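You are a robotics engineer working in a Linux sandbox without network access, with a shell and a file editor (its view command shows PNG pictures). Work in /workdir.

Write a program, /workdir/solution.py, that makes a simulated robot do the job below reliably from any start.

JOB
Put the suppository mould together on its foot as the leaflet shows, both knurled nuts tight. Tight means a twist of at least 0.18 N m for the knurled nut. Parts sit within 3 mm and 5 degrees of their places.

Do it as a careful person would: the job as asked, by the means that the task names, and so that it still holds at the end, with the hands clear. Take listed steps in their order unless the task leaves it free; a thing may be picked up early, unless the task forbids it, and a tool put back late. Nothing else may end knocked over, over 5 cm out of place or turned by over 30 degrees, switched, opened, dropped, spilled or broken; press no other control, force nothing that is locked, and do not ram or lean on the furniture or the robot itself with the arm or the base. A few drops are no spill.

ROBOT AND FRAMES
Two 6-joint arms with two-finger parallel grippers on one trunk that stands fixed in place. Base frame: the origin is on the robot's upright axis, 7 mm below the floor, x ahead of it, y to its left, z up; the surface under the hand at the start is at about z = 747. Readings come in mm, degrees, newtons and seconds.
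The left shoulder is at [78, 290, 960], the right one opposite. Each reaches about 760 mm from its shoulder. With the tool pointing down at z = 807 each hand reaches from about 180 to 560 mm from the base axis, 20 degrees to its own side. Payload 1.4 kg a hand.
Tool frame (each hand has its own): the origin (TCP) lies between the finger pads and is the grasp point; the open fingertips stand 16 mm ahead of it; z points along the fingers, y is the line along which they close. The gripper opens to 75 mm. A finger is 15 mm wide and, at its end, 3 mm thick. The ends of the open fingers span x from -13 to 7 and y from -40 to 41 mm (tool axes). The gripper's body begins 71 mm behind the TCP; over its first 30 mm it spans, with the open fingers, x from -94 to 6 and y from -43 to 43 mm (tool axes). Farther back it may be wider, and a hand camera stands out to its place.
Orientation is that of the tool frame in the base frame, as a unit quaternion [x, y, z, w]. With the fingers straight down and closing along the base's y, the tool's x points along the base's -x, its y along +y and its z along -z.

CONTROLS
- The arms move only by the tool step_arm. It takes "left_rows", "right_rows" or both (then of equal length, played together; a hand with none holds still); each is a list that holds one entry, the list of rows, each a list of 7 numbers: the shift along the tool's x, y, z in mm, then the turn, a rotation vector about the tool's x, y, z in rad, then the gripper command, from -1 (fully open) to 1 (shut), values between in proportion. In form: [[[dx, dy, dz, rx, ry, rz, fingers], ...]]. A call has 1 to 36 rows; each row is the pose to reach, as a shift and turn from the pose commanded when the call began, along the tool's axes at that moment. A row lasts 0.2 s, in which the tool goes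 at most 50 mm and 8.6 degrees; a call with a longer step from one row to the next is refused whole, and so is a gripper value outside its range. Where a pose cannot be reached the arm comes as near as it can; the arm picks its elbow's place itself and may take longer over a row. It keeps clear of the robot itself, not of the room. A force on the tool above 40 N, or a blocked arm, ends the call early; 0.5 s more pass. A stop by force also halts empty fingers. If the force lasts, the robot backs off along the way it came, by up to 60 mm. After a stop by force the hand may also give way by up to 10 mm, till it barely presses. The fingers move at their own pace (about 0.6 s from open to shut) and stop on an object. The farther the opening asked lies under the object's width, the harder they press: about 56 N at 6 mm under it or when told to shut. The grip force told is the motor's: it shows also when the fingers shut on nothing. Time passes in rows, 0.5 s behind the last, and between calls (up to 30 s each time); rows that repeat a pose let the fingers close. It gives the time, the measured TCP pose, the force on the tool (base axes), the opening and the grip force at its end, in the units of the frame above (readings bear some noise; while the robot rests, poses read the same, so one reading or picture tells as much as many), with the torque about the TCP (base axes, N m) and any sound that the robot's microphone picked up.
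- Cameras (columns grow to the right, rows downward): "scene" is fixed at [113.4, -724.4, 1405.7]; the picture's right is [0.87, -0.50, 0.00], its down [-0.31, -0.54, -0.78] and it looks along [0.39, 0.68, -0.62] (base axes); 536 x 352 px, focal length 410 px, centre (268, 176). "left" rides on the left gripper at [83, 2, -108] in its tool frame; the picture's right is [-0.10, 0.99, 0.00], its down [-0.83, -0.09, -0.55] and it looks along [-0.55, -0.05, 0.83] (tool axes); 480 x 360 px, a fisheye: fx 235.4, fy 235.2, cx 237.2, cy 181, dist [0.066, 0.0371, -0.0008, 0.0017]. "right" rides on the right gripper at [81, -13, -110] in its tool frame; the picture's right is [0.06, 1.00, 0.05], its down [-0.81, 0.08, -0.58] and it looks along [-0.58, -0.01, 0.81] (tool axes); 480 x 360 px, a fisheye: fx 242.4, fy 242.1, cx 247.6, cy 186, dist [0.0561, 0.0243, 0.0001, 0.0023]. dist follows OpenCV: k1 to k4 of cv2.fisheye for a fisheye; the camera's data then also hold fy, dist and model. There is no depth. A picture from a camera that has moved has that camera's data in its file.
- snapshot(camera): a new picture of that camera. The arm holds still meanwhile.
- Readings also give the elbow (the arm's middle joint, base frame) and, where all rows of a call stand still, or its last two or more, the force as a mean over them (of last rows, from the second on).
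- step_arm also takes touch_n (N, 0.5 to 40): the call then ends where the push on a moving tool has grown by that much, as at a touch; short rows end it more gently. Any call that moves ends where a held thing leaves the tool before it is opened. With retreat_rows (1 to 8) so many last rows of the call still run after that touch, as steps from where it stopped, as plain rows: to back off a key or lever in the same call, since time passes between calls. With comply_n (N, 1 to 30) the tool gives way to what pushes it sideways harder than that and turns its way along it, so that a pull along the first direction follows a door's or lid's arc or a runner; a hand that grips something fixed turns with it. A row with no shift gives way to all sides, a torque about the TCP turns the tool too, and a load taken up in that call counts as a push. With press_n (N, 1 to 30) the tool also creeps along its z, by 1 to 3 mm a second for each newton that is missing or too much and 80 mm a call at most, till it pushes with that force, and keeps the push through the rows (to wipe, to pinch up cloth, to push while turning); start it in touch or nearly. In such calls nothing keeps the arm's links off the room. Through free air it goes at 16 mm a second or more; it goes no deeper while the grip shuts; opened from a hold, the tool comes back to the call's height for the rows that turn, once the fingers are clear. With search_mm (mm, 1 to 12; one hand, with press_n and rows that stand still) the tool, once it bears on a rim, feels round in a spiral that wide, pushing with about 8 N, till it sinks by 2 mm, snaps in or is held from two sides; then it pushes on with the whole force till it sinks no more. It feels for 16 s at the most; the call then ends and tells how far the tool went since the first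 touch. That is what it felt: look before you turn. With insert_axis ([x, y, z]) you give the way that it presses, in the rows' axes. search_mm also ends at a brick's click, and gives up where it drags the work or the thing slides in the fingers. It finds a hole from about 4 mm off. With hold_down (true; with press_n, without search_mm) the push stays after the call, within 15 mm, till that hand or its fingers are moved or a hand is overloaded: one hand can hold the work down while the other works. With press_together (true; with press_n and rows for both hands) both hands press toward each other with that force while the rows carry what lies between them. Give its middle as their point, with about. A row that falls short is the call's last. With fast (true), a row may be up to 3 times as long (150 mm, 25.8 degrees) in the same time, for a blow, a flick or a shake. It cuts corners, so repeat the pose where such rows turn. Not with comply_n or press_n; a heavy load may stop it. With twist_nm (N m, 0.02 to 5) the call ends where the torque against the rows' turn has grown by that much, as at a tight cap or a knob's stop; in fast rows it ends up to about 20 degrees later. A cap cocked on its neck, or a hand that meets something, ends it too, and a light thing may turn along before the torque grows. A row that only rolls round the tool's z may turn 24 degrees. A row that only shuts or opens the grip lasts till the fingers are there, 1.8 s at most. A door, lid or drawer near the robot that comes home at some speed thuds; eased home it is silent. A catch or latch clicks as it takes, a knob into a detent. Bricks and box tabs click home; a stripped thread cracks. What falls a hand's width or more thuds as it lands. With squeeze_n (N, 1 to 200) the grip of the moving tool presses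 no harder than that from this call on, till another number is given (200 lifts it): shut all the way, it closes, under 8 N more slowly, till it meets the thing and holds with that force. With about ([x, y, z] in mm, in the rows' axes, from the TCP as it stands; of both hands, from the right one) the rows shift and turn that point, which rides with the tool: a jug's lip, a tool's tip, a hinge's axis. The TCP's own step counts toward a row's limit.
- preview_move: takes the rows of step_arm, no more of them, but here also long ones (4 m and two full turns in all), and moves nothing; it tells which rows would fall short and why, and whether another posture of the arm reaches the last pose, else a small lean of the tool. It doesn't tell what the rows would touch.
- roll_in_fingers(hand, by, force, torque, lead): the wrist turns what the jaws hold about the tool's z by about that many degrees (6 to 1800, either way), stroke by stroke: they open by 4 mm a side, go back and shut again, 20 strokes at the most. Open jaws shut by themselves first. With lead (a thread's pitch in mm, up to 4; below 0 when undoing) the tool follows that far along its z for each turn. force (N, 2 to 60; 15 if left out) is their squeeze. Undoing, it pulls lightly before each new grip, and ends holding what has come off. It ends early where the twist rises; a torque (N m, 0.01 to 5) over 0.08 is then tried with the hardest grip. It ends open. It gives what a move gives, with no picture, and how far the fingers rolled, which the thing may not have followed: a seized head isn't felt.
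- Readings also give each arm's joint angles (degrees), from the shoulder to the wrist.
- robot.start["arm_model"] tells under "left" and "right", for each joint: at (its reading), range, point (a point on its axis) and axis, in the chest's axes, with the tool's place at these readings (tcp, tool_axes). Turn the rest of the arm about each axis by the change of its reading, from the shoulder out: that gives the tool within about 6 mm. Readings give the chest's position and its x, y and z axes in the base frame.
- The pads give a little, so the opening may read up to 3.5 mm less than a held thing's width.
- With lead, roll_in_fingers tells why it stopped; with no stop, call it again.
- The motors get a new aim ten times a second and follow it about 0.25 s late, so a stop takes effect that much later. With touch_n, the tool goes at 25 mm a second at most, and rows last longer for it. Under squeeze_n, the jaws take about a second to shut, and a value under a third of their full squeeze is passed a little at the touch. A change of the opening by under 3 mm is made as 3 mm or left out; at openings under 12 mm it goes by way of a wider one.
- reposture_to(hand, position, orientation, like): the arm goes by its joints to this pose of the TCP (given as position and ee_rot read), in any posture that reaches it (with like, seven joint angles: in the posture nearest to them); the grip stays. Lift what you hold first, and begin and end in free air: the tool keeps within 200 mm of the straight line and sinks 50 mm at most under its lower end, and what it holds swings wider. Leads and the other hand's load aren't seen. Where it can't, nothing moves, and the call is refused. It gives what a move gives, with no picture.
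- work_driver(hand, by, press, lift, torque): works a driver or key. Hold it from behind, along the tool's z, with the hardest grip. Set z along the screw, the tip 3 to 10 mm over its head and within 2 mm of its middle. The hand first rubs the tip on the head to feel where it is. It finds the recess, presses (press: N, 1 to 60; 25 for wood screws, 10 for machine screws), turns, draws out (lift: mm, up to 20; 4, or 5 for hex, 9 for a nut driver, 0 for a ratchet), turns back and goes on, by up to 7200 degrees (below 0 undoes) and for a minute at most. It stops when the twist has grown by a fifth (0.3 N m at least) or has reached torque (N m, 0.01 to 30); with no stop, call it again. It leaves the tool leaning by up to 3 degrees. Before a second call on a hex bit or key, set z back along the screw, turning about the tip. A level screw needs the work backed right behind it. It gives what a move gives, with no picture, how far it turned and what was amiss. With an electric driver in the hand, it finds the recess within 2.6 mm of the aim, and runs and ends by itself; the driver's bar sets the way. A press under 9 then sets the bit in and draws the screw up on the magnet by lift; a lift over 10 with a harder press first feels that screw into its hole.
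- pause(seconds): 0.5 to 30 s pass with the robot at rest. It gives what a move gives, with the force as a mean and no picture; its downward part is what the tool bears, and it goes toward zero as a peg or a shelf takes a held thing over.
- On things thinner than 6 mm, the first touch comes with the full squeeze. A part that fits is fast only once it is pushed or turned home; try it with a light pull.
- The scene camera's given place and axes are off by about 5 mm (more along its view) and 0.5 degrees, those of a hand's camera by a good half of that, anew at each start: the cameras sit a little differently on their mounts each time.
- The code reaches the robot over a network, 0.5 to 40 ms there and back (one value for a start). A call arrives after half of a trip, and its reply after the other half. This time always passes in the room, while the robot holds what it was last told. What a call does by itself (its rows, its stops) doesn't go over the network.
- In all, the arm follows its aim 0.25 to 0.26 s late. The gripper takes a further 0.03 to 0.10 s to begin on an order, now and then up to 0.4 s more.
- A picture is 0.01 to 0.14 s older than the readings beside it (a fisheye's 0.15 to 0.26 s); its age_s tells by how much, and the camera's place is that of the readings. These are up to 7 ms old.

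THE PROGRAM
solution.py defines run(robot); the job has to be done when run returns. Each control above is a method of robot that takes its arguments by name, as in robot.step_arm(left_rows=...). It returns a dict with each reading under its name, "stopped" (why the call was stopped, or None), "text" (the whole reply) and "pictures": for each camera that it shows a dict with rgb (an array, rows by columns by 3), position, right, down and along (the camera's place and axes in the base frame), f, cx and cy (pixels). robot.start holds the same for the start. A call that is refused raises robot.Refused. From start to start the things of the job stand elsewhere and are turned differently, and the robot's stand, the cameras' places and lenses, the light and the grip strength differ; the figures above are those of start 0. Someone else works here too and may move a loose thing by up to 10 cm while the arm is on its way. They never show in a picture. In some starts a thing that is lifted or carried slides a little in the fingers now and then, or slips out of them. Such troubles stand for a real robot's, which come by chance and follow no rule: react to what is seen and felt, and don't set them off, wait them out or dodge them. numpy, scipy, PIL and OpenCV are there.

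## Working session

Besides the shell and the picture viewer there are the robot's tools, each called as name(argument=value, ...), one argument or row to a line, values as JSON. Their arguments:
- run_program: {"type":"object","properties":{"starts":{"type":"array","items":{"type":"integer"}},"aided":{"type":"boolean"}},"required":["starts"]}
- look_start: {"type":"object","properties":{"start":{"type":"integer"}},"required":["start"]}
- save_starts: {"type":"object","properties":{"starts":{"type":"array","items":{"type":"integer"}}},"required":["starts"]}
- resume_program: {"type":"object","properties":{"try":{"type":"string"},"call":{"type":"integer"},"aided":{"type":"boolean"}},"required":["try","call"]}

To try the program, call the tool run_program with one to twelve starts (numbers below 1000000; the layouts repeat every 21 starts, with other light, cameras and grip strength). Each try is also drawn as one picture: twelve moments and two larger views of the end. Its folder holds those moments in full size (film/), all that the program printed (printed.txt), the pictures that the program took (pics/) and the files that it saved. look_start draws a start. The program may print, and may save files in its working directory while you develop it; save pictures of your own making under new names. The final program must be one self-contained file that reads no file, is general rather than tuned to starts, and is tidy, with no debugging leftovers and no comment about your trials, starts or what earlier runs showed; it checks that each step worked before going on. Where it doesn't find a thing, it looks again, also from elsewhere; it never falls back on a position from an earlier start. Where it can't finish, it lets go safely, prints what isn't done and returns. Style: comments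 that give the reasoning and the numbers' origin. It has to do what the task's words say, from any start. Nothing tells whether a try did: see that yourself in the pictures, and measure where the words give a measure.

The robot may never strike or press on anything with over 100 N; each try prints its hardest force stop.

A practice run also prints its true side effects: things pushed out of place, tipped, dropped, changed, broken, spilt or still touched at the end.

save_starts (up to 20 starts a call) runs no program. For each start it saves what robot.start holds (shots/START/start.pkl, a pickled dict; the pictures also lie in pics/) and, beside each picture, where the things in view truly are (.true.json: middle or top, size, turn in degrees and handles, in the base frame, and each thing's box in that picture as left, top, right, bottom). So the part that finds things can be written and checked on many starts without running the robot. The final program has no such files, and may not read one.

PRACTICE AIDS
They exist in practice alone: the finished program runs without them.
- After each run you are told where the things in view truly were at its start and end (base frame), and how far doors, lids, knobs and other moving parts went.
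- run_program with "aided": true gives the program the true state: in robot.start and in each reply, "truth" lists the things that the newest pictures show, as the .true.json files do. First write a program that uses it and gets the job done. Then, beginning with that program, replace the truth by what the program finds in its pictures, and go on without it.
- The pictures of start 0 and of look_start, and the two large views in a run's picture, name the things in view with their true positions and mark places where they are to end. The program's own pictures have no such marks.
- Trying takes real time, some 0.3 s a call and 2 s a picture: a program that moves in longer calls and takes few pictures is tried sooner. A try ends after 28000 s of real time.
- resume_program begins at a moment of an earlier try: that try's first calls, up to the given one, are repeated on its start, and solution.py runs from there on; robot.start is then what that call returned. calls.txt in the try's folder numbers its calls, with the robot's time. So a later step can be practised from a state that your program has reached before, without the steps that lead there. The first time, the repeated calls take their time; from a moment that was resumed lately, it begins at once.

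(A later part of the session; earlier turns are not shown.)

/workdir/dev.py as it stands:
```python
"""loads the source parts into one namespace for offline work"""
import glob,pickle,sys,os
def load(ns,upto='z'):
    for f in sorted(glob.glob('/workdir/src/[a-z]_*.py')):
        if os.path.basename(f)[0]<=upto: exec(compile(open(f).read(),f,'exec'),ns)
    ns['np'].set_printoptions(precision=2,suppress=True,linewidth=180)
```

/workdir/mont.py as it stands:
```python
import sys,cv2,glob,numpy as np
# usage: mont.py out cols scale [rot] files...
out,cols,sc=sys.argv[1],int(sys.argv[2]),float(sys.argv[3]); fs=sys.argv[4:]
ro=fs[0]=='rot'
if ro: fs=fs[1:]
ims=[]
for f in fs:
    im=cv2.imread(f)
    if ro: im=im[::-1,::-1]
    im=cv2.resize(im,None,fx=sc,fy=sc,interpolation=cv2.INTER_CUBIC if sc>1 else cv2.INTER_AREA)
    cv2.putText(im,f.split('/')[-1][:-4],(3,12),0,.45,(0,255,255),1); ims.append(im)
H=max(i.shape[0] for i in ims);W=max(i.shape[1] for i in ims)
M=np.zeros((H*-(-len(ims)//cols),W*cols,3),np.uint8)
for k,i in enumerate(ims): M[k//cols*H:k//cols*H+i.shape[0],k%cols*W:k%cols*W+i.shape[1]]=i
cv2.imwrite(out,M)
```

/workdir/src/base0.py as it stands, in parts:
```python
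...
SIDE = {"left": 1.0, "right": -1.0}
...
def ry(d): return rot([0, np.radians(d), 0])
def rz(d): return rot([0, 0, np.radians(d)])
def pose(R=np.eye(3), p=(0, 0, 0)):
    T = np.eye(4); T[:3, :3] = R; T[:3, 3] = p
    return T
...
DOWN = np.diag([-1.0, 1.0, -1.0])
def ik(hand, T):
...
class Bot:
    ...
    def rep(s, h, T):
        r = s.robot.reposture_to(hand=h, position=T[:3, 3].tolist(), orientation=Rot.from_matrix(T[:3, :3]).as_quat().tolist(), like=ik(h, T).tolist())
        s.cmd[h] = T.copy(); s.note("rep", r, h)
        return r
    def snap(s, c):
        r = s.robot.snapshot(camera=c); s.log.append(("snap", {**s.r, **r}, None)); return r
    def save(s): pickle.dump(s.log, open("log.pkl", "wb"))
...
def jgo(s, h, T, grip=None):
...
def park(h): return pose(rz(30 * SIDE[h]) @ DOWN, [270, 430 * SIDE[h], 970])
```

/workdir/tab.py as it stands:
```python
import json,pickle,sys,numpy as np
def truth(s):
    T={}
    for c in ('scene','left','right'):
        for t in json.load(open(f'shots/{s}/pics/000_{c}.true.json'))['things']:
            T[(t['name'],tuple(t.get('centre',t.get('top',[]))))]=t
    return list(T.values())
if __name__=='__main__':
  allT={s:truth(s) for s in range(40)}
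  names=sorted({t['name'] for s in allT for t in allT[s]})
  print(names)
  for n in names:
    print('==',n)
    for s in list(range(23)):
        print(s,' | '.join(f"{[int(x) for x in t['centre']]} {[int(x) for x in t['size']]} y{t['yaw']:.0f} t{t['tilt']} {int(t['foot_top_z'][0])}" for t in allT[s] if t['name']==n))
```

```bash
cd /workdir && cat ba.py && cat kin.py && cat fing.py
```

```text
# offline bundle adjustment on the data set
from dev import *
load(globals(),'b')
GAM=float(os.environ.get('GAM',2.2))
def make(D):
    S={}
    def plate(h,bottom):
        s=Shape().box(D['L'],D['W'],0,h,bottom=(bottom,0),upright=bottom)
        for x in (-1,1):
            s.circle(x*D['sx'],0,h,D['sr'],1,wall=-1).circle(x*D['px'],0,h,D['pr'],1,wall=-1)
        return s
    S['tip plate']=plate(D['h1'],.2);S['barrel plate']=plate(D['h2'],0)
    S['pouring frame']=plate(D['h3'],.3).rectangle(D['wx'],D['wy'],D['h3'],1,wall=-1)
    f=Shape().box(D['fx'],D['fy'],D['f0'],D['fh'],top=(1,0))
    for x in (-1,1):
        f.cylinder(x*D['fsx'],D['fh'],56,D['fr'],weight=.5).cylinder(x*D['fsx'],56,64.5,D['fr2']).circle(x*D['fsx'],0,D['ft'],D['fr3'],1,1,.5,n=12)
    S['mould foot']=f
    S['pin block']=Shape().box(45,22.5,0,34,top=(1,.5)).circle(D['bx'],0,34,D['br'],1,wall=-1).circle(-D['bx'],0,34,D['br'],1,wall=-1)
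    S['dust lid']=Shape().box(D['lx'],D['ly'],D['l0'],D['l1'],top=(1,0)).box(D['kx'],D['ky'],D['l1'],26,top=(.3,0),bottom=(0,0),upright=.3)
    S['knurled nut']=Shape().cylinder(0,0,D['n0'],D['nr0']).cylinder(0,D['n0'],27,D['nr']).circle(0,0,D['n1'],D['nrt'],1,n=32).circle(0,0,D['n0'],D['nr'],-1,1,0,n=32).circle(0,0,0,D['nr0'],-1,1,0).circle(0,0,D['n1'],D['nh'],1,wall=-1)
    S['guide pin']=Shape().cylinder(0,D['p0'],D['p1'],D['phr']).cylinder(0,6,D['p0'],D['psr'],weight=.5).cylinder(0,0,6,D['ptr'],D['psr'],weight=.5).circle(0,0,D['p1'],D['phr'],1,1,0,n=24).circle(0,0,D['p0'],D['phr'],-1,1,0,n=24).circle(0,0,0,D['ptr'],-1,1,0,n=8)
    return S
D0=dict(L=92,W=22,sx=78,sr=4.5,px=54,pr=4.2,h1=14,h2=18.1,h3=10,wx=42.1,wy=15.1,fh=16,fx=110.2,fy=42.5,f0=2,fsx=78,fr=4,fr2=4,ft=67.3,fr3=3,bx=24,br=4.5,lx=44,ly=19.2,l0=6,l1=9,kx=15.3,ky=5.3,n0=17,nr0=8.5,nr=14,nrt=13.2,n1=29,nh=4,p0=38.1,p1=52,phr=8,psr=3.9,ptr=2)
HGT={'tip plate':14,'barrel plate':18,'pouring frame':10,'mould foot':67.5,'pin block':34,'dust lid':26,'knurled nut':29,'guide pin':52}
class V:
    def __init__(s,r,h):
        p=r['pictures'][h]; s.p=p; s.h=h; s.T=reading(r,h); s.op=r[h+'_opening']
        R=Rotation.from_matrix(np.c_[p['right'],p['down'],p['along']]).as_matrix()
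        s.C0=pose(R,p['position']); s.C=s.C0.copy(); s.M=inv(s.T)@s.C0; s.q=joints(h,s.T)
        L=(p['rgb'].astype(np.float32)/128)**GAM/GAM
        s.im=cv2.GaussianBlur(np.dstack([L.mean(2),L[...,0]-L[...,1],(L[...,2]-L[...,1])*.8]),(0,0),.6)
        m=np.zeros((360,480),np.uint8);o=s.op/2
        for y in (-1,1):
            P=[(7,y*o,17),(7,y*(o+3),17),(-3,y*o,17),(7,y*(o+23),-45),(7,y*(o+26),-62),(7,y*o,-71),(-70,y*o,-71),(-70,y*(o+26),-71),(7,y*(o+26),-71)]
            P=np.array(P,float);P=np.vstack([(a+b)/2 for a in P for b in P])
            cv2.fillConvexPoly(m,cv2.convexHull(s.proj(apply(inv(s.M),P)).astype(np.int32)),1)
        P=np.array([(x,y,z) for x in (7,-60) for y in np.linspace(-55,55,5) for z in (-58,-130)])
        cv2.fillConvexPoly(m,cv2.convexHull(s.proj(apply(inv(s.M),P)).astype(np.int32)),1)
        s.mask=cv2.dilate(m,np.ones((21,21)));s.mask[:3]=s.mask[-3:]=1;s.mask[:,:3]=s.mask[:,-3:]=1
    def proj(s,P):
        p=s.p;r=np.hypot(P[...,0],P[...,1])+1e-9; th=np.arctan2(r,P[...,2]); k=p['dist'];t=th*th
        d=th*(1+t*(k[0]+t*(k[1]+t*(k[2]+t*k[3]))))/r
        return np.stack([p['cx']+p['f']*P[...,0]*d,p['cy']+p['fy']*P[...,1]*d],-1)
    def free(s,uv):
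        i=np.clip(np.round(uv).astype(int),0,[479,359]); return s.mask[i[...,1],i[...,0]]==0
def samp(im,uv): return cv2.remap(im,uv.astype(np.float32),None,cv2.INTER_LINEAR,borderMode=cv2.BORDER_REPLICATE)
def gather(v,objs,S,sc):
    out=[]
    for k,(n,T) in enumerate(objs):
        P,A,w=S[n].edges(apply(inv(T),v.C[:3,3])/sc)
        Pw=apply(T,P*sc);Aw=A@T[:3,:3].T
        Pc=apply(inv(v.C),Pw);uv=v.proj(Pc);ok=(w>0)&v.free(uv)&(Pc[:,2]>.3*norm(Pc))
        if ok.sum()<8: continue
        idx=np.nonzero(ok)[0]
        for k2,(n2,T2) in enumerate(objs):
            idx=idx[~S[n2].hides(apply(inv(T2),v.C[:3,3])/sc,apply(inv(T2),Pw[idx])/sc,-.3 if k2==k else 2)]
        if len(idx)<8: continue
        t=v.proj(apply(inv(v.C),Pw[idx]+Aw[idx]*.1))-uv[idx]
        ww=w[idx]*np.minimum(1,norm(t)*10/1.2)
        t=unit(t)
        out.append(dict(k=k,idx=idx,P=Pw[idx],uv=uv[idx],n=np.c_[-t[:,1],t[:,0]],w=ww))
    return out
def match(v,uv,n,rng):
    d=np.arange(-rng-1,rng+1.01,.5);t=np.c_[n[:,1],-n[:,0]]
    pr=sum(samp(v.im,uv[:,None]+n[:,None]*d[None,:,None]+t[:,None]*o) for o in (-.8,0,.8))/3
    g=norm(pr[:,2:]-pr[:,:-2]);d=d[1:-1]
    gn=g/np.sqrt(cv2.blur(pr[...,0],(7,1))[:,1:-1]*2.2+.03)
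    pk=(g[:,1:-1]>=g[:,:-2])&(g[:,1:-1]>g[:,2:])&(gn[:,1:-1]>.035)
    sc=pk*np.sqrt(gn[:,1:-1])*np.exp(-.5*(d[1:-1]/(rng*.7))**2)
    i=sc.argmax(1)+1;r=np.arange(len(uv));a,b,c=g[r,i-1],g[r,i],g[r,i+1]
    return d[i]+.25*(a-c)/np.minimum(a-2*b+c,-1e-6)*(sc.max(1)>0),(sc.max(1)>0)*np.minimum(gn[r,i]/.12,1)
def coarse(v,objs,S,sc):
    G=gather(v,objs,S,sc)
    if not G: return
    P=apply(inv(v.C),np.vstack([g['P'] for g in G]))[::3];n=np.vstack([g['n'] for g in G])[::3];w=np.concatenate([g['w'] for g in G])[::3]
    im=cv2.GaussianBlur(v.im,(0,0),2);gx=cv2.Sobel(im,-1,1,0)/8;gy=cv2.Sobel(im,-1,0,1)/8
    a=np.radians(np.arange(-7,7.1,.5));rv=np.array(list(itertools.product(a,a,np.radians(np.arange(-4.5,4.6,1.5)))))
    uv=v.proj(np.einsum('kij,nj->kni',rot(rv),P))
    e=norm(samp(gx,uv)*n[None,:,:1]+samp(gy,uv)*n[None,:,1:])
    s=((np.minimum(e,.08)*v.free(uv)+.02*~v.free(uv))*w).sum(1);v.C=v.C@pose(rot(rv[s.argmax()]).T)
def dpoint(v,P,n):
    Ci=inv(v.C);u=v.proj(apply(Ci,P))
    return np.stack([np.sum((v.proj(apply(Ci,P+e*.01))-u)*n,1)/.01 for e in np.eye(3)],1)
def draw(v,objs,S,sc,k=3):
    im=cv2.resize(v.p['rgb'][...,::-1],None,fx=k,fy=k,interpolation=cv2.INTER_CUBIC)
    for g in gather(v,objs,S,sc):
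        for u in g['uv']: cv2.circle(im,tuple(np.round((u+.5)*k-.5).astype(int)),1 if k>2 else 0,(0,0,255),-1)
    return im
def setup(run):
    L=pickle.load(open(run+'/log.pkl','rb'));things={}
    for e in L:
        for t in e[1].get('truth',[]):
            if t['name'] in HGT: things.setdefault(tuple(t['centre']),t)
    things=list(things.values())
    sc=np.mean([t['size'][0]/{'mould foot':220,'tip plate':184}[t['name']] for t in things if t['name'] in('mould foot','tip plate')])
    objs=[(t['name'],pose(rz(t['yaw']),np.array(t['centre'])-Z*HGT[t['name']]*sc/2)) for t in things if t['tilt']<5]
    z=np.mean([T[2,3] for n,T in objs])
    for n,T in objs: T[2,3]=z
    views=[]
    for i,e in enumerate(L):
        if e[0]=='snap':
            for h in e[1]['pictures']:
                if h!='scene':
                    v=V(e[1],h);v.qc=joints(h,L[i-1][2][h]);v.qprev=joints(h,reading(L[i-2][1],h));views.append(v)
    return things,objs,views,sc,z
def solve(objs,views,sc,D,keys,sched,free_obj=True,T0=None):
    no,nv,nk=len(objs),len(views),len(keys);N=6*nv+3*no+nk
    for rng in sched:
        S=make(D);SK=[make({**D,k:D[k]+.01}) for k in keys]
        H=np.zeros((N,N));b=np.zeros(N);res=[]
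        for i,v in enumerate(views):
            v.n=0;v.H=np.zeros((6,6));v.tot=0
            for g in gather(v,objs,S,sc):
                r,st=match(v,g['uv'],g['n'],rng);w=g['w']*st/(1+(r/(rng*.25))**2)**2/.3**2/3
                J=dpoint(v,g['P'],g['n']);n,T=objs[g['k']]
                cols=[-J,-np.cross(g['P']-v.C[:3,3],J),J[:,:2]*free_obj,np.cross(g['P']-T[:3,3],J)[:,2:]*free_obj]
                eye=apply(inv(T),v.C[:3,3])/sc
                cols+=[np.sum((apply(T,s[n].edges(eye)[0][g['idx']]*sc)-g['P'])*J,1)[:,None]/.01 if len(s[n].samples)==len(S[n].samples) and len(s[n].cones)==len(S[n].cones) else J[:,:1]*0 for s in SK]
                A=np.hstack(cols);ix=np.r_[6*i+np.arange(6),6*nv+3*g['k']+np.arange(3),6*nv+3*no+np.arange(nk)].astype(int)
                h=A.T@(A*w[:,None]);H[np.ix_(ix,ix)]+=h;b[ix]+=A.T@(w*r);res+=list(r[st>.5]);v.n+=(g['w']*(st>0)*(abs(r)<.8)).sum();v.tot+=g['w'].sum();v.H+=h[:6,:6]
            W=1/np.r_[[4]*3,[.015]*3]**2;ix=6*i+np.arange(6);H[ix,ix]+=W;b[ix]-=W*gap(v.C,v.C0)
        for k,(n,T) in enumerate(objs):
            W=1/np.array([.3,.3,.005])**2*(1 if n!='guide pin' else .01);ix=6*nv+3*k+np.arange(3);H[ix,ix]+=W;b[ix]-=W*gap(T,T0[k])[[0,1,5]]
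        ix=6*nv+3*no+np.arange(nk);H[ix,ix]+=1
        d=np.linalg.solve(H,b)
        for i,v in enumerate(views): v.C=nudged(v.C,d[6*i:6*i+6])
        for k,(n,T) in enumerate(objs):
            e=d[6*nv+3*k:];objs[k]=(n,nudged(T,np.array([e[0],e[1],0,0,0,e[2]])))
        for j,k in enumerate(keys): D[k]+=d[6*nv+3*no+j]
    return np.median(np.abs(res))
if __name__=='__main__':
  for st in sys.argv[1:]:
    things,objs,views,sc,z=setup(f'runs/008_start{st}');D=dict(D0);S=make(D)
    import kin
    old=pickle.load(open(f'v/bb{st}.pkl','rb'))[1]
    for h in SIDE:
        x=kin.fit([v for v in old if v['h']==h],kin.FULL)[0]
        for v in views:
            if v.h==h: v.C=kin.predict(v.__dict__,x); v.C0=v.C.copy()
    T0=[T.copy() for n,T in objs]
    solve(objs,views,sc,D,[],[6,6,4,4,3,3],False,T0)
    views=[v for v in views if v.n>.45*v.tot and v.n>40]
    for t in things:
        if t['name']=='guide pin':
            best=[]
            for a in range(0,360,6):
                R=rz(a)@ry(83.3);T=pose(R,np.array(t['centre'])-R[:,2]*26*sc);T[2,3]=z+(6.5-26*R[2,2])*sc;s=0
                for v in views:
                    if norm(v.C[:3,3]-T[:3,3])<260:
                        for g in gather(v,[('guide pin',T)],S,sc): r,w=match(v,g['uv'],g['n'],2);s+=(w*g['w']).sum()
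                best.append((s,a,T))
            s,a,T=max(best,key=lambda x:x[0]);objs.append(('guide pin',T));T0.append(T.copy())
    solve(objs,views,sc,D,[],[4,3,3],True,T0)
    for v in views: v.C0=v.C.copy()
    m=solve(objs,views,sc,D,[k for k in D if k not in ('h1',)],[3,3,2,2,2],True,T0)
    print(st,'scale',round(sc,4),'views',len(views),'median res',round(m,3),' '.join(f'{k}={x:.2f}' for k,x in D.items()))
    S=make(D)
    for i,v in enumerate(views): cv2.imwrite(f'v/ba{st}_{i:02d}.png',draw(v,objs,S,sc)[::-1,::-1])
    pickle.dump((objs,[dict(h=v.h,T=v.T,M=v.M,C=v.C,C0=v.C0,H=v.H,q=v.q,qc=v.qc,qprev=v.qprev,op=v.op,n=v.n,tot=v.tot,p=v.p) for v in views],sc,z,D),open(f'v/bb{st}.pkl','wb'))
from dev import *
load(globals(),'a')
# x: 0-5 joint offsets, 6-11 base, 12-17 mount, 18-23 sag, 24-29 backlash by drive dir, 30-35 gain, 36-41 backlash by gravity
def grav(h,q):
    def U(q):
        p=90-q[1]-q[2]-q[3];r=np.radians([90-q[1],FOREARM_BEND-q[1]-q[2],p]);z=np.cumsum(np.array([264,252.2,74])*np.sin(r))
        return (1.5*z[0]*.5+1*(z[0]+z[1])/2+.45*(z[1]+z[2])/2+.4*z[2]+.75*(apply(forward(h,q),[-35,0,-105])[2]-960))*9.81e-3
    return np.array([(U(q)-U(q+e*.01))/np.radians(.01) for e in np.eye(6)])
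def predict(v,x):
    if 'g' not in v: v['g']=grav(v['h'],v['q'])
    q=v['q']+x[:6]+x[18:24]*v['g']+x[24:30]*np.tanh((v['q']-v['qprev'])/.3)+x[30:36]*(v['q']-[0,40,80,50,90,0])/100+x[36:42]*np.tanh(v['g']/.05)
    S=shift(SHOULDER[v['h']])
    return S@pose(rot(np.radians(x[9:12])),x[6:9])@inv(S)@forward(v['h'],q)@nudged(v['M'],np.r_[x[12:15],np.radians(x[15:18])])
def sig(off=1,base=0,mount=1,sag=0,back=0,gain=0,gb=0):
    return np.r_[[2*off]*6,[3*base]*3,[1*base]*3,[3*mount]*3,[.4*mount]*3,np.array([0,.2,.2,.7,.7,.7])*sag,[.3*back]*6,[1*gain]*6,np.array([0,0,0,.3,.3,.3])*gb]
FULL=sig(1,1,1,1,0,0)
def fit(V,s):
    x=np.zeros(42);ix=np.nonzero(s)[0]
    Ws=[np.linalg.cholesky(np.linalg.inv(np.linalg.inv(v['H']+np.eye(6)*1e-6)*4+np.diag(np.r_[[.3]*3,[.001]*3]**2))).T for v in V]
    for it in range(8):
        H=np.diag(1/s[ix]**2);b=-x[ix]/s[ix]**2;E=[];R=[]
        if it in(0,3): Js=[np.array([gap(predict(v,x+np.eye(42)[i]*.01),predict(v,x))/.01 for i in ix]).T for v in V]
        for v,W,J in zip(V,Ws,Js):
            g=gap(v['C'],predict(v,x));r=W@g;w=1/(1+r@r/(20 if it>2 else 2000));A=W@J;H+=w*A.T@A;b+=w*A.T@r;E.append(np.sqrt(r@r/6))
            R.append(gap(v['C']@inv(v['M']),predict(v,x)@inv(v['M'])))
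        x[ix]+=np.linalg.solve(H,b)
    return x,np.array(E),np.array(R)
if __name__=='__main__':
    data=[]
    for st in (8,0,4,2,14,7):
        V=pickle.load(open(f'v/bb{st}.pkl','rb'))[1]
        data+=[[v for v in V if v['h']==h and v['op']>70 and v['n']>150] for h in SIDE]
    for name,s in dict(off=sig(),base=sig(base=1),sag=sig(sag=1),sagbase=sig(sag=1,base=1),sbback=sig(sag=1,base=1,back=1),sbgain=sig(sag=1,base=1,gain=1),sbgb=sig(sag=1,base=1,gb=1),all=sig(1,1,1,1,1,1,1)).items():
        out=[fit(V,s) for V in data];R=np.vstack([o[2] for o in out])
        print(name,np.array([np.median(o[1]) for o in out]),np.median(norm(R[:,:3])).round(2),np.degrees(np.median(norm(R[:,3:]))).round(2))
    Xs=np.array([o[0] for o in out])
    for k in range(7): print(Xs.mean(0)[6*k:6*k+6],Xs.std(0)[6*k:6*k+6])
from ba import *
# finger silhouettes: polylines
ZS=np.array([13,5,-5,-15,-30,-45,-56.]);ZB=np.array([13,5,-5,-20,-38.])
x0=np.r_[[3,5,8,12,18,23,25],[-4,-10,-18,-30,-45],16.5,1.5].astype(float)
def model(x,op):
    P=[];A=[];W=[];o=op/2
    for s in(-1,1):
        L1=np.c_[6+0*ZS,s*(o+x[:7]),ZS];L2=np.c_[x[7:12],s*o+0*ZB,ZB]
        for L,sg in((L1,s),(L2,-s)):
            for a,b in zip(L,L[1:]):
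                n=int(abs(a[2]-b[2])/2);t=(np.arange(n)+.5)/n;P+=list(a+t[:,None]*(b-a));A+=[unit(b-a)*sg]*n;W+=[1 if L is L1 or op>40 else 0]*n
        P+=[np.array([2,s*(o+1.2),x[12]])];A+=[Y];W+=[4]
    return np.array(P),np.array(A),np.array(W,float)
groups=[]
for st in (8,0,4,2,14,7):
    vs=setup(f'runs/008_start{st}')[2]
    for h in SIDE: g=[v for v in vs if v.h==h];groups.append([v for v in g if v.op<70]+[v for v in g if v.op>70][::5])
for s in range(40):
    d=pickle.load(open(f'shots/{s}/start.pkl','rb'));groups+=[[V(d,h)] for h in SIDE]
def geo(v,M,x):
    P,A,W=model(x,v.op);v.C=M;uv=v.proj(apply(inv(M),P));t=unit(v.proj(apply(inv(M),P+A*.1))-uv);return P,uv,np.c_[-t[:,1],t[:,0]],W*(uv[:,1]<355)
Ms=[]
for g in groups:
    v=g[-1];P,uv,n,W=geo(v,v.M,x0);a=np.arange(-8,8.1,1);d=np.array(list(itertools.product(a,a,a)))
    U=v.proj((P[None]-d[:,None]-v.M[:3,3])@v.M[:3,:3]);im=cv2.GaussianBlur(np.log(v.im[...,0]+.03),(0,0),1.5)
    s=(np.clip(samp(im,U-n*2)-samp(im,U+n*2),-.3,.6)*W).sum(1);Ms.append(nudged(v.M,np.r_[d[s.argmax()],0,0,0]))
x=x0.copy();nk=len(x)
for rng in (5,4,3,3,2,2,2,2):
    N=6*len(groups)+nk;H=np.zeros((N,N));b=np.zeros(N);res=[]
    for i,g in enumerate(groups):
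        for v in g:
            P,uv,n,W=geo(v,Ms[i],x);r,st=match(v,uv,n,rng);w=W*st/(1+(r/(rng*.25))**2)**2/.25;J=dpoint(v,P,n)
            A=np.hstack([-J,-np.cross(P-Ms[i][:3,3],J)]+[np.sum((model(x+e*.01,v.op)[0]-P)*J,1)[:,None]/.01 for e in np.eye(nk)])
            ix=np.r_[6*i+np.arange(6),N-nk+np.arange(nk)];H[np.ix_(ix,ix)]+=A.T@(A*w[:,None]);b[ix]+=A.T@(w*r);res+=list(r[(st>.5)&(W>0)])
        Wp=1/np.r_[[2]*3,[.004]*3]**2;ix=6*i+np.arange(6);H[ix,ix]+=Wp;b[ix]-=Wp*gap(Ms[i],g[0].M)
    ix=N-nk+np.arange(nk);H[ix,ix]+=.1;d=np.linalg.solve(H,b);x+=d[-nk:];Ms=[nudged(M,d[6*i:6*i+6]) for i,M in enumerate(Ms)]
G=np.array([gap(M,g[0].M) for M,g in zip(Ms,groups)]);G[:,3:]*=57.3
print(x,np.median(np.abs(res)),G.mean(0),G.std(0))
import kin
for i,(st,h) in enumerate(itertools.product((8,0,4,2,14,7),SIDE)):
    Vs=[v for v in pickle.load(open(f'v/bb{st}.pkl','rb'))[1] if v['h']==h and v['n']>150]
    xx,E,R=kin.fit(Vs,kin.sig(1,2,1,1,1));print(G[i],xx[12:15],'base',xx[6:12],'back',xx[24:30],np.median(norm(R[:,:3])).round(2),np.degrees(np.median(norm(R[:,3:]))).round(2))
```

View /workdir/start0/pics/000_scene.png

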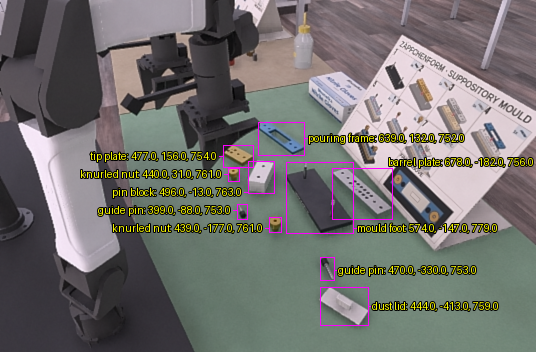

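```bash
cd /workdir && python3 tab.py | cut -c1-200 && ls runs && ls runs/008_start0 && python3 mont.py v/m.png 4 0.9 $(for s in 0 1 2 3 4 5 6 7 8 9 10 11; do echo shots/$s/pics/000_scene.png; done)
```

```text
['barrel plate', 'dust lid', 'guide pin', 'knurled nut', 'mould foot', 'pin block', 'pouring frame', 'tip plate', 'wash bottle']
== barrel plate
0 [678, -182, 756] [173, 41, 17] y-92 t0 747
1 [560, 231, 748] [191, 46, 19] y-138 t0 739
2 [739, -303, 744] [191, 46, 19] y105 t0 735
3 [397, 227, 751] [178, 42, 17] y131 t0 742
4 [657, -100, 751] [176, 42, 17] y76 t0 742
5 [429, 267, 741] [188, 45, 18] y-88 t0 732
6 [608, -360, 753] [177, 42, 17] y100 t0 745
7 [402, 257, 757] [182, 44, 18] y-103 t0 748
8 [581, -443, 742] [195, 47, 19] y-63 t0 732
9 [513, 179, 749] [191, 46, 19] y-25 t0 739
10 [685, 47, 747] [189, 45, 18] y100 t0 738
11 [509, -525, 746] [182, 44, 18] y-34 t0 737
12 [563, -298, 758] [183, 44, 18] y5 t0 749
13 [580, -392, 746] [177, 42, 17] y-93 t0 737
14 [316, 254, 746] [192, 46, 19] y-17 t0 737
15 [534, -539, 751] [193, 46, 19] y75 t0 741
16 [391, 265, 748] [178, 43, 17] y-134 t0 739
17 [627, -378, 753] [180, 43, 18] y122 t0 745
18 [376, 370, 757] [186, 45, 18] y-83 t0 748
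19 [624, -311, 746] [188, 45, 18] y131 t0 737
20 [664, -385, 748] [181, 43, 18] y117 t0 739
21 [678, -182, 756] [173, 41, 17] y-92 t0 747
22 [560, 231, 748] [191, 46, 19] y-138 t0 739
== dust lid
0 [444, -413, 759] [83, 36, 24] y111 t0 747
1 [557, -308, 752] [91, 39, 27] y79 t0 739
2 [434, -299, 748] [91, 39, 27] y37 t0 735
3 [402, -150, 754] [85, 37, 25] y-25 t0 742
4 [489, -255, 755] [84, 36, 25] y-17 t0 742
5 [576, -303, 745] [90, 39, 27] y112 t0 732
6 [381, -120, 757] [85, 37, 25] y93 t0 745
7 [427, -246, 760] [87, 38, 26] y169 t0 748
8 [331, -315, 746] [93, 40, 28] y158 t0 732
9 [595, -312, 753] [92, 40, 27] y53 t0 739
10 [668, -164, 751] [90, 39, 27] y-70 t0 738
11 [483, -386, 750] [87, 38, 26] y151 t0 737
12 [438, -403, 762] [87, 38, 26] y6 t0 749
13 [362, -259, 750] [85, 37, 25] y145 t0 737
14 [486, -351, 750] [92, 40, 27] y-44 t0 737
15 [406, -620, 755] [92, 40, 27] y-4 t0 741
16 [431, -133, 752] [85, 37, 25] y-19 t0 739
17 [496, -351, 757] [86, 37, 25] y-174 t0 745
18 [450, 41, 761] [89, 38, 26] y128 t0 748
19 [374, -171, 750] [90, 39, 27] y-145 t0 737
20 [533, -334, 752] [86, 37, 26] y-127 t0 739
21 [444, -413, 759] [83, 36, 24] y111 t0 747
22 [557, -309, 752] [91, 39, 27] y79 t0 739
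== guide pin
0 [470, -330, 753] [15, 15, 49] y166 t83 742 | [399, -88, 753] [15, 15, 49] y-11 t83 742
1 [419, -158, 745] [17, 17, 54] y64 t83 733 | [482, -229, 745] [17, 17, 54] y93 t83 733
2 [396, -4, 741] [17, 17, 54] y-101 t83 729 | [513, -146, 741] [17, 17, 54] y85 t83 729
3 [572, 132, 748] [15, 15, 50] y-18 t83 736 | [391, 76, 748] [15, 15, 50] y85 t84 735
4 [457, -174, 748] [15, 15, 50] y108 t83 737 | [331, 113, 748] [15, 15, 50] y102 t84 735
5 [348, 37, 739] [16, 16, 53] y101 t83 726 | [427, -269, 739] [16, 16, 53] y8 t84 725
6 [469, -138, 751] [15, 15, 50] y-162 t83 739 | [435, -276, 751] [15, 15, 50] y-170 t83 739
7 [315, -61, 754] [16, 16, 52] y-46 t83 742 | [527, 225, 754] [16, 16, 52] y-134 t83 742
8 [325, -26, 739] [17, 17, 55] y133 t83 726 | [608, -287, 739] [17, 17, 55] y-67 t83 726
9 [444, -7, 746] [17, 17, 54] y-164 t83 734 | [334, 75, 746] [17, 17, 54] y19 t84 732
10 [543, -140, 745] [16, 16, 53] y-122 t83 732 | [466, 365, 745] [16, 16, 53] y-117 t83 734
11 [369, 125, 744] [16, 16, 51] y-13 t83 732 | [603, 54, 744] [16, 16, 51] y170 t83 732
12 [510, 254, 755] [16, 16, 52] y-18 t83 743 | [437, -142, 755] [16, 16, 52] y52 t83 743
13 [631, -247, 744] [15, 15, 50] y122 t84 730 | [399, -105, 744] [15, 15, 50] y-84 t84 730
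14 [288, 3, 744] [17, 17, 54] y35 t84 729 | [491, -229, 744] [17, 17, 54] y-38 t84 729
15 [357, -189, 748] [17, 17, 55] y-25 t83 735 | [294, -100, 748] [17, 17, 55] y42 t84 734
16 [461, 79, 745] [15, 15, 50] y-41 t84 732 | [509, 251, 745] [15, 15, 50] y-158 t83 734
17 [619, 65, 751] [16, 16, 51] y-138 t84 738 | [580, 185, 751] [16, 16, 51] y-60 t84 738
18 [330, 138, 755] [16, 16, 53] y-167 t83 743 | [375, 2, 755] [16, 16, 53] y36 t83 743
19 [442, -108, 743] [16, 16, 53] y-171 t83 731 | [469, -242, 743] [16, 16, 53] y60 t83 731
20 [511, -196, 746] [16, 16, 51] y-41 t83 734 | [374, -92, 746] [16, 16, 51] y-23 t83 734
21 [470, -330, 753] [15, 15, 49] y166 t83 742 | [399, -88, 753] [15, 15, 49] y-11 t83 742
22 [419, -158, 745] [17, 17, 54] y64 t83 733 | [482, -229, 745] [17, 17, 54] y93 t83 733
== knurled nut
0 [439, -177, 761] [26, 26, 27] y52 t0 747 | [440, 31, 761] [26, 26, 27] y170 t0 747
1 [684, -165, 754] [29, 29, 30] y-68 t0 739 | [659, 62, 754] [29, 29, 30] y-148 t0 739
2 [550, 144, 750] [29, 29, 30] y-104 t0 735 | [406, -108, 750] [29, 29, 30] y-178 t0 735
3 [469, -256, 756] [27, 27, 28] y-59 t0 742 | [403, -99, 756] [27, 27, 28] y115 t0 742
4 [431, -75, 756] [27, 27, 28] y-172 t0 742 | [518, -175, 756] [27, 27, 28] y158 t0 742
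5 [398, -38, 747] [29, 29, 30] y133 t0 732 | [393, -111, 747] [29, 29, 30] y148 t0 732
6 [380, -247, 759] [27, 27, 28] y-30 t0 745 | [448, -412, 759] [27, 27, 28] y-151 t0 745
7 [601, -238, 762] [28, 28, 29] y93 t0 748 | [459, -101, 762] [28, 28, 29] y151 t0 748
8 [399, -152, 748] [30, 30, 31] y31 t0 732 | [321, -81, 748] [30, 30, 31] y129 t0 732
9 [440, -121, 755] [29, 29, 30] y177 t0 739 | [382, -57, 755] [29, 29, 30] y-124 t0 739
10 [335, -61, 753] [29, 29, 30] y-62 t0 738 | [590, -207, 753] [29, 29, 30] y-55 t0 738
11 [311, -454, 752] [28, 28, 29] y-79 t0 737 | [410, -311, 752] [28, 28, 29] y-17 t0 737
12 [420, -179, 763] [28, 28, 29] y-170 t0 749 | [344, -170, 763] [28, 28, 29] y-20 t0 749
13 [535, -271, 751] [27, 27, 28] y-97 t0 737 | [529, -348, 751] [27, 27, 28] y-94 t0 737
14 [469, -151, 752] [29, 29, 30] y-145 t0 737 | [387, -215, 752] [29, 29, 30] y-132 t0 737
15 [466, -503, 756] [29, 29, 30] y-47 t0 741 | [197, -333, 756] [29, 29, 30] y-110 t0 741
16 [407, 10, 753] [27, 27, 28] y-21 t0 739 | [349, 108, 753] [27, 27, 28] y-39 t0 739
17 [426, -296, 759] [27, 27, 28] y101 t0 745 | [500, -514, 759] [27, 27, 28] y-141 t0 745
18 [367, 67, 763] [28, 28, 29] y3 t0 748 | [493, -120, 763] [28, 28, 29] y-15 t0 748
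19 [616, -153, 751] [29, 29, 30] y-139 t0 737 | [479, -364, 751] [29, 29, 30] y14 t0 737
20 [444, -267, 754] [28, 28, 29] y-174 t0 739 | [498, -151, 754] [28, 28, 29] y171 t0 739
21 [439, -177, 761] [26, 26, 27] y52 t0 747 | [440, 31, 761] [26, 26, 27] y170 t0 747
22 [684, -165, 754] [29, 29, 30] y-68 t0 739 | [659, 62, 754] [29, 29, 30] y-148 t0 739
== mould foot
0 [574, -147, 779] [207, 80, 64] y-100 t0 747
1 [606, -113, 774] [228, 88, 70] y-96 t0 739
2 [631, -48, 770] [229, 88, 70] y-80 t0 735
3 [606, -40, 774] [212, 82, 65] y-119 t0 742
4 [550, 93, 774] [211, 81, 65] y-90 t0 742
5 [600, -100, 767] [225, 87, 69] y-71 t0 732
6 [570, -134, 777] [211, 82, 65] y-121 t0 745
7 [569, 5, 781] [218, 84, 67] y-107 t0 748
8 [522, -133, 768] [233, 90, 71] y-104 t0 732
9 [568, -68, 775] [229, 88, 70] y-105 t0 739
10 
11 [528, -165, 771] [218, 84, 67] y-132 t0 737
12 [563, -134, 782] [218, 84, 67] y-90 t0 749
13 [530, -119, 770] [212, 82, 65] y-98 t0 737
14 [567, -41, 772] [229, 89, 70] y-93 t0 737
15 [497, -294, 776] [231, 89, 71] y-89 t0 741
16 [534, 66, 772] [213, 82, 65] y-101 t0 739
17 
18 [567, 84, 782] [223, 86, 68] y-68 t0 748
19 [540, -76, 771] [225, 87, 69] y-88 t0 737
20 
21 
22 [606, -113, 774] [228, 88, 70] y-96 t0 739
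== pin block
0 [496, -13, 763] [85, 42, 32] y-136 t0 747
1 [484, -39, 756] [93, 47, 35] y-72 t0 739
2 [480, 56, 752] [93, 47, 35] y-33 t0 735
3 [464, 65, 785] [87, 43, 33] y91 t90 742
4 [439, 86, 785] [86, 43, 33] y104 t90 742
5 [466, -10, 778] [92, 46, 35] y111 t90 732
6 [443, -31, 761] [86, 43, 33] y-70 t0 745
7 [495, 85, 770] [89, 45, 34] y-111 t90 748
8 [411, 31, 750] [95, 48, 36] y-44 t0 732
9 [451, 67, 757] [94, 47, 35] y-102 t0 739
10 [491, 42, 761] [92, 46, 35] y-79 t90 738
11 [432, -72, 754] [89, 45, 34] y-93 t0 737
12 [437, -3, 766] [89, 45, 34] y-79 t0 749
13 [463, 31, 754] [87, 43, 33] y-140 t0 737
14 [447, 103, 755] [94, 47, 35] y-77 t0 737
15 [366, -272, 788] [94, 47, 36] y92 t90 741
16 [418, 154, 756] [87, 44, 33] y-82 t0 739
17 
18 [405, 189, 765] [91, 46, 34] y-86 t0 748
19 [433, 21, 754] [92, 46, 35] y-87 t0 737
20 [463, -7, 756] [88, 44, 33] y-122 t0 739
21 [496, -13, 763] [85, 42, 32] y-136 t0 747
22 [484, -39, 756] [93, 47, 35] y-72 t0 739
== pouring frame
0 [639, 132, 752] [173, 41, 9] y96 t0 747
1 [326, 46, 744] [191, 46, 10] y117 t0 739
2 [599, 255, 740] [191, 46, 10] y-16 t0 735
3 [543, 275, 747] [178, 42, 10] y-74 t0 742
4 [568, 332, 747] [176, 42, 10] y-25 t0 742
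5 [596, 181, 737] [188, 45, 10] y94 t0 732
6 [411, 212, 750] [177, 42, 10] y-27 t0 745
7 [569, 304, 753] [182, 44, 10] y122 t0 748
8 [654, 65, 738] [195, 47, 11] y-89 t0 732
9 [566, 315, 745] [191, 46, 10] y-126 t0 739
10 [574, 356, 743] [189, 45, 10] y-82 t0 738
11 [570, 228, 742] [182, 44, 10] y86 t0 737
12 [498, 152, 754] [183, 44, 10] y173 t0 749
13 [381, 140, 742] [177, 42, 10] y27 t0 737
14 [523, 347, 742] [192, 46, 10] y-159 t0 737
15 [648, -10, 746] [193, 46, 10] y30 t0 741
16 [564, 306, 744] [178, 43, 10] y95 t0 739
17 [400, 169, 750] [180, 43, 10] y-160 t0 745
18 [632, -283, 753] [186, 45, 10] y-111 t0 748
19 [528, 150, 742] [188, 45, 10] y-108 t0 737
20 [424, 163, 744] [181, 43, 10] y104 t0 739
21 [639, 132, 752] [173, 41, 9] y96 t0 747
22 [326, 46, 744] [191, 46, 10] y117 t0 739
== tip plate
0 [477, 156, 754] [173, 41, 13] y107 t0 747
1 [409, -367, 746] [191, 46, 15] y97 t0 739
2 [352, 193, 742] [191, 46, 15] y-31 t0 735
3 [581, -332, 749] [178, 42, 14] y-10 t0 742
4 [353, 313, 749] [176, 42, 13] y-13 t0 742
5 [374, -189, 739] [188, 45, 14] y-170 t0 732
6 [604, 127, 751] [177, 42, 13] y103 t0 745
7 [428, -321, 755] [182, 44, 14] y-167 t0 748
8 [475, 134, 740] [195, 47, 15] y178 t0 732
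9 [431, -291, 747] [191, 46, 15] y-161 t0 739
10 [365, 239, 745] [189, 45, 14] y13 t0 738
11 [444, 160, 744] [182, 44, 14] y-113 t0 737
12 [353, 78, 756] [183, 44, 14] y-83 t0 749
13 [572, 146, 744] [177, 42, 14] y-161 t0 737
14 [687, -373, 744] [192, 46, 15] y-91 t0 737
15 [483, 41, 748] [193, 46, 15] y56 t0 741
16 [599, -192, 746] [178, 43, 14] y119 t0 739
17 [674, -98, 752] [180, 43, 14] y85 t0 745
18 [531, 333, 755] [186, 45, 14] y148 t0 748
19 [296, 81, 744] [188, 45, 14] y-38 t0 737
20 [579, 167, 746] [181, 43, 14] y76 t0 739
21 [477, 156, 754] [173, 41, 13] y107 t0 747
22 [409, -367, 746] [191, 46, 15] y97 t0 739
== wash bottle
0 
1 
2 
3 
4 
5 
6 
7 
8 
9 
10 
11 
12 
13 [665, -627, 845] [104, 72, 216] y-104 t0 737
14 
15 
16 
17 
18 
19 
20 
21 
22 
002_start0
004_start0
005_start0
006_start0
006_start21
007_start0
008_start0
008_start14
008_start2
008_start4
008_start7
008_start8
calls.txt
film
film.png
log.pkl
pics
printed.txt
solution.py
```

View /workdir/v/m.png

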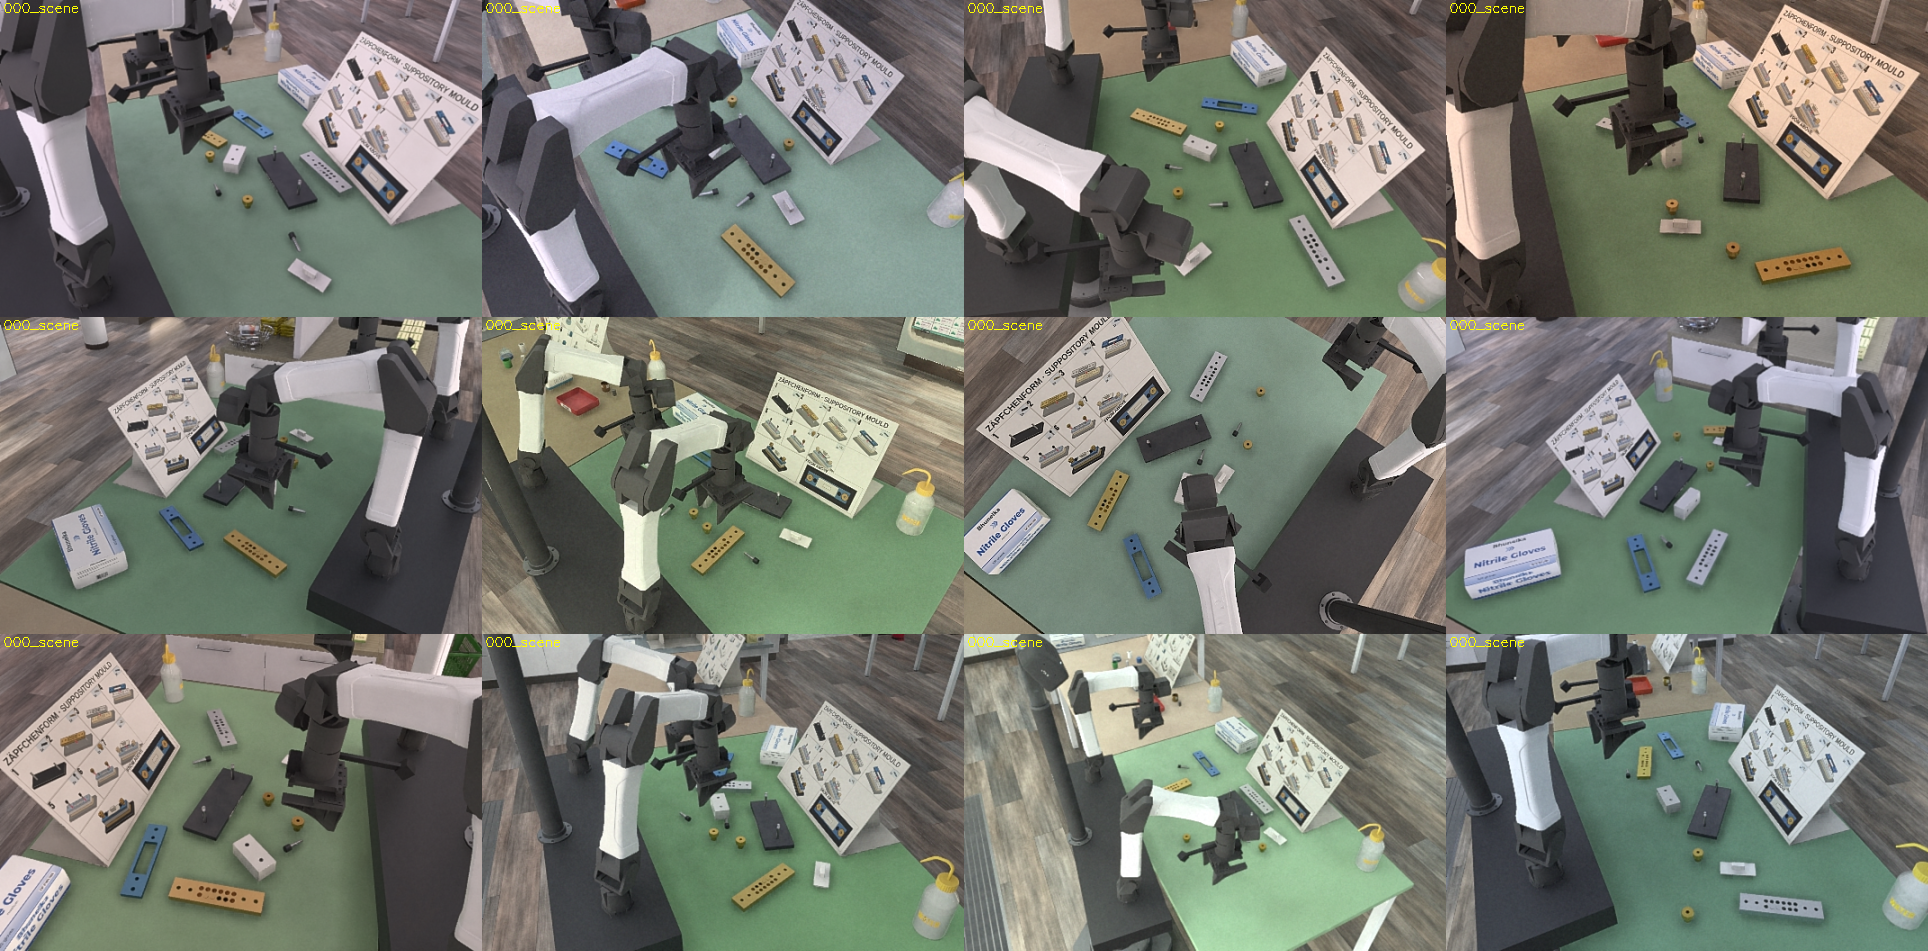

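```bash
cd /workdir && python3 mont.py v/m.png 4 1 rot $(ls runs/008_start8/pics/*.png | grep -v scene | awk 'NR%4==0' | head -12)
```

```text
(no output)
```

View /workdir/v/m.png

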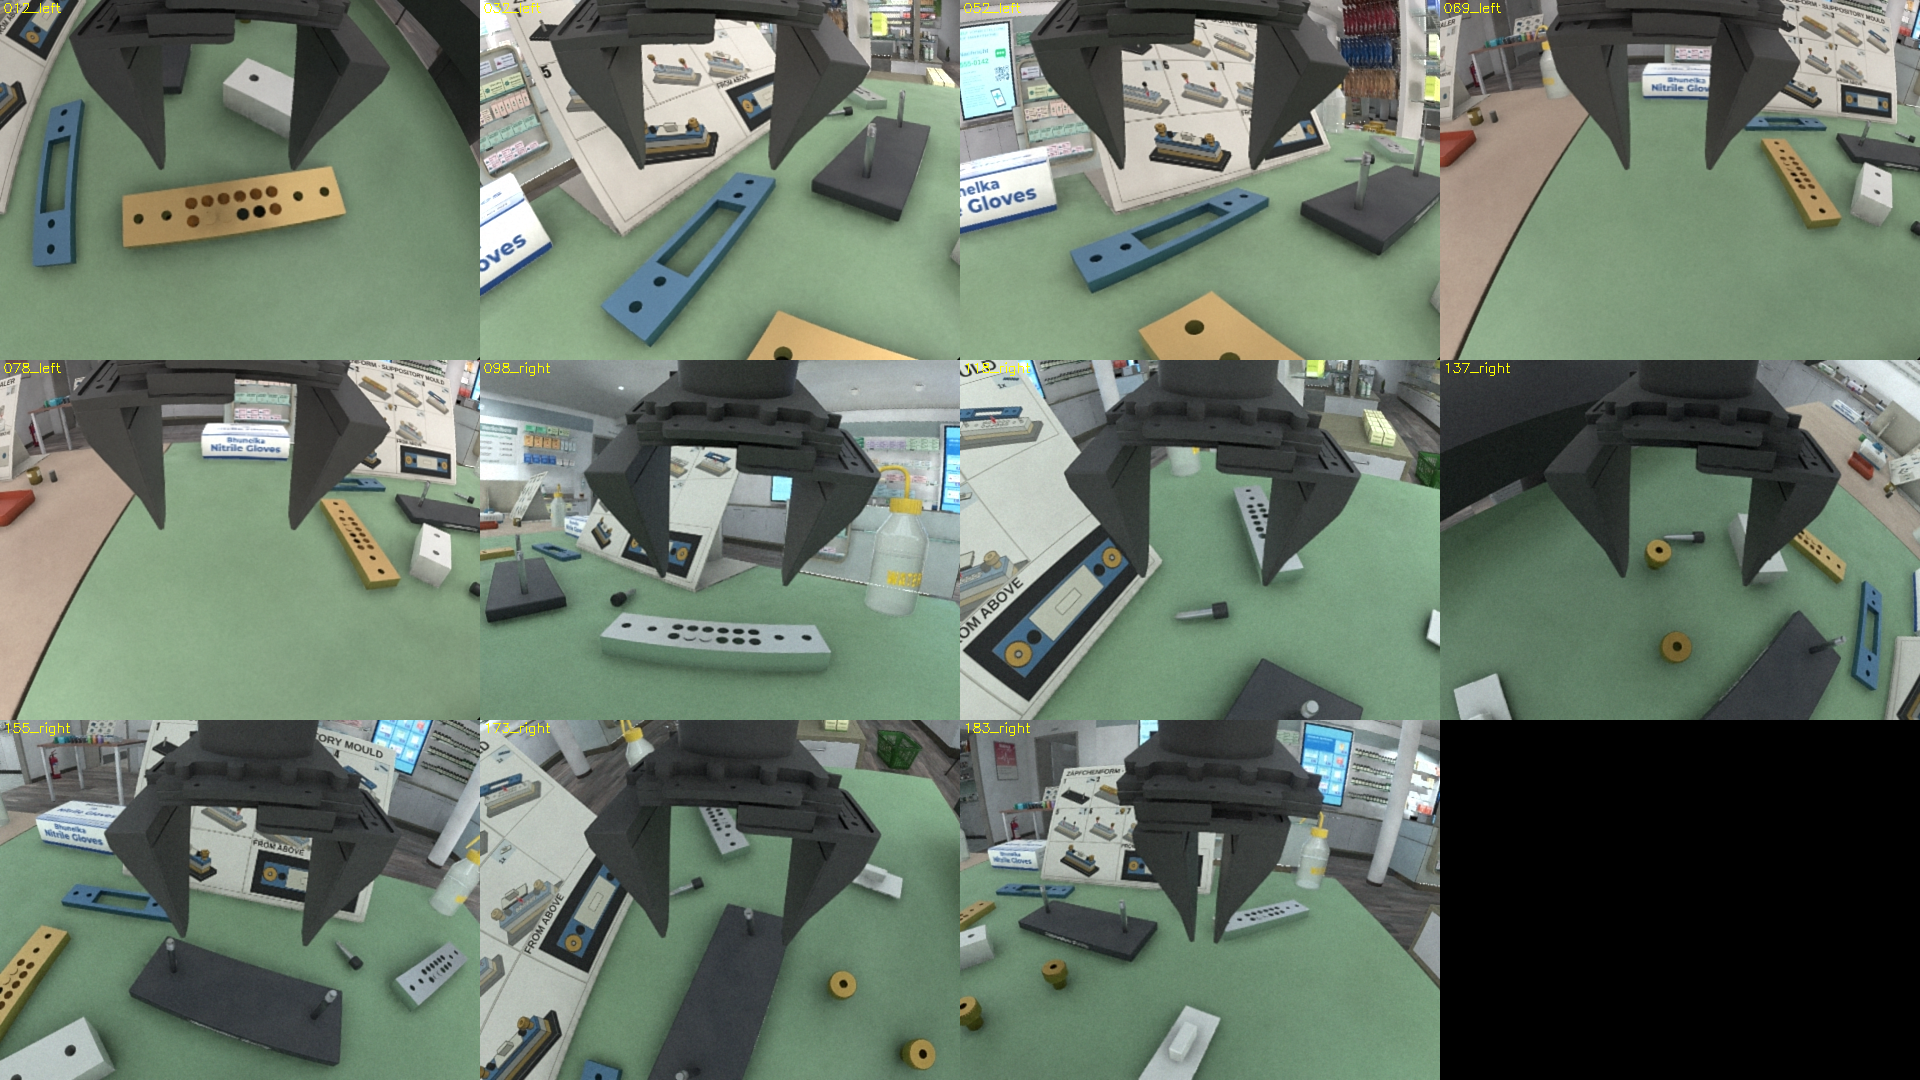

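```bash
cd /workdir && cat > src/e2.py <<'EOF'
def run(robot):
    import io, contextlib
    with contextlib.redirect_stdout(io.StringIO()):
        run2(robot)
def run2(robot):
    b = Bot(robot)
    for h in SIDE: b.rep(h, park(h))
    for h in ("right", "left"):
        s = -SIDE[h]
        b.snap(h)
        for az, r, turn, z, tilt in [(10, 300, 0, 930, 10), (50, 340, 0, 930, 10), (45, 450, -90, 950, 8), (15, 450, -90, 950, 8), (-15, 420, -80, 975, 0), (-35, 420, 80, 975, 8), (-5, 450, 90, 950, 0), (25, 450, 90, 950, 8)]:
            R = rz(s * (az + turn)) @ ry(tilt) @ DOWN
            p = np.array([60, 300 * SIDE[h], z + 166]) + rz(s * az) @ [r, 0, 0] + R @ [44, 0, 166]
            T = pose(R, p)
            assert ik(h, T) is not None and abs(ik(h, T)[4]) < 87, (ik(h, T), az)
            jgo(b, h, T, grip=0); b.snap(h)
        b.rep(h, park(h))
    b.save()
EOF
cat src/base0.py src/e2.py > solution.py
python3 - <<'EOF'
exec(open('/workdir/src/base0.py').read())
h='right';s=1
for az, r, turn, z, tilt in [(10, 300, 0, 930, 10), (50, 340, 0, 930, 10), (45, 450, -90, 950, 8), (15, 450, -90, 950, 8), (-15, 420, -80, 975, 0), (-35, 420, 80, 975, 8), (-5, 450, 90, 950, 0), (25, 450, 90, 950, 8)]:
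    R = rz(s * (az + turn)) @ ry(tilt) @ DOWN
    p = np.array([60, 300 * SIDE[h], z + 166]) + rz(s * az) @ [r, 0, 0] + R @ [44, 0, 166]
    print(p, ik(h,pose(R,p)), p+R@[80,0,-108])
EOF
```

```text
[ 284.4 -260.4  940.2] [ 10.   10.    0.  105.4  74.6  90.   -0. ] [ 225.3 -270.9 1060.4]
[232.2 -94.8 940.2] [50.  18.6  0.  94.6 76.9 90.   0. ] [ 193.6 -140.8 1060.4]
[331.1  65.3 957.7] [45.  43.2  0.  52.  84.9 82.  90. ] [ 285.7  110.7 1075.8]
[ 477.4 -119.1  957.7] [15.  43.2  0.  52.  84.9 82.  90. ] [ 460.8  -57.1 1075.8]
[ 469.5 -364.9  975. ] [-15.   34.8   0.   60.1  85.   90.   80. ] [ 476.5 -285.2 1083. ]
[ 356.9 -588.   982.7] [-35.   35.4   0.   59.3  86.8  97.9 -79.9] [ 311.5 -633.4 1100.8]
[ 504.5 -383.1  950. ] [ -5.   43.2   0.   52.   84.9  90.  -90. ] [ 497.5 -462.7 1058. ]
[ 496.  -170.2  957.7] [ 25.   43.2   0.   52.   84.9  98.  -90. ] [ 523.1 -228.4 1075.8]
```

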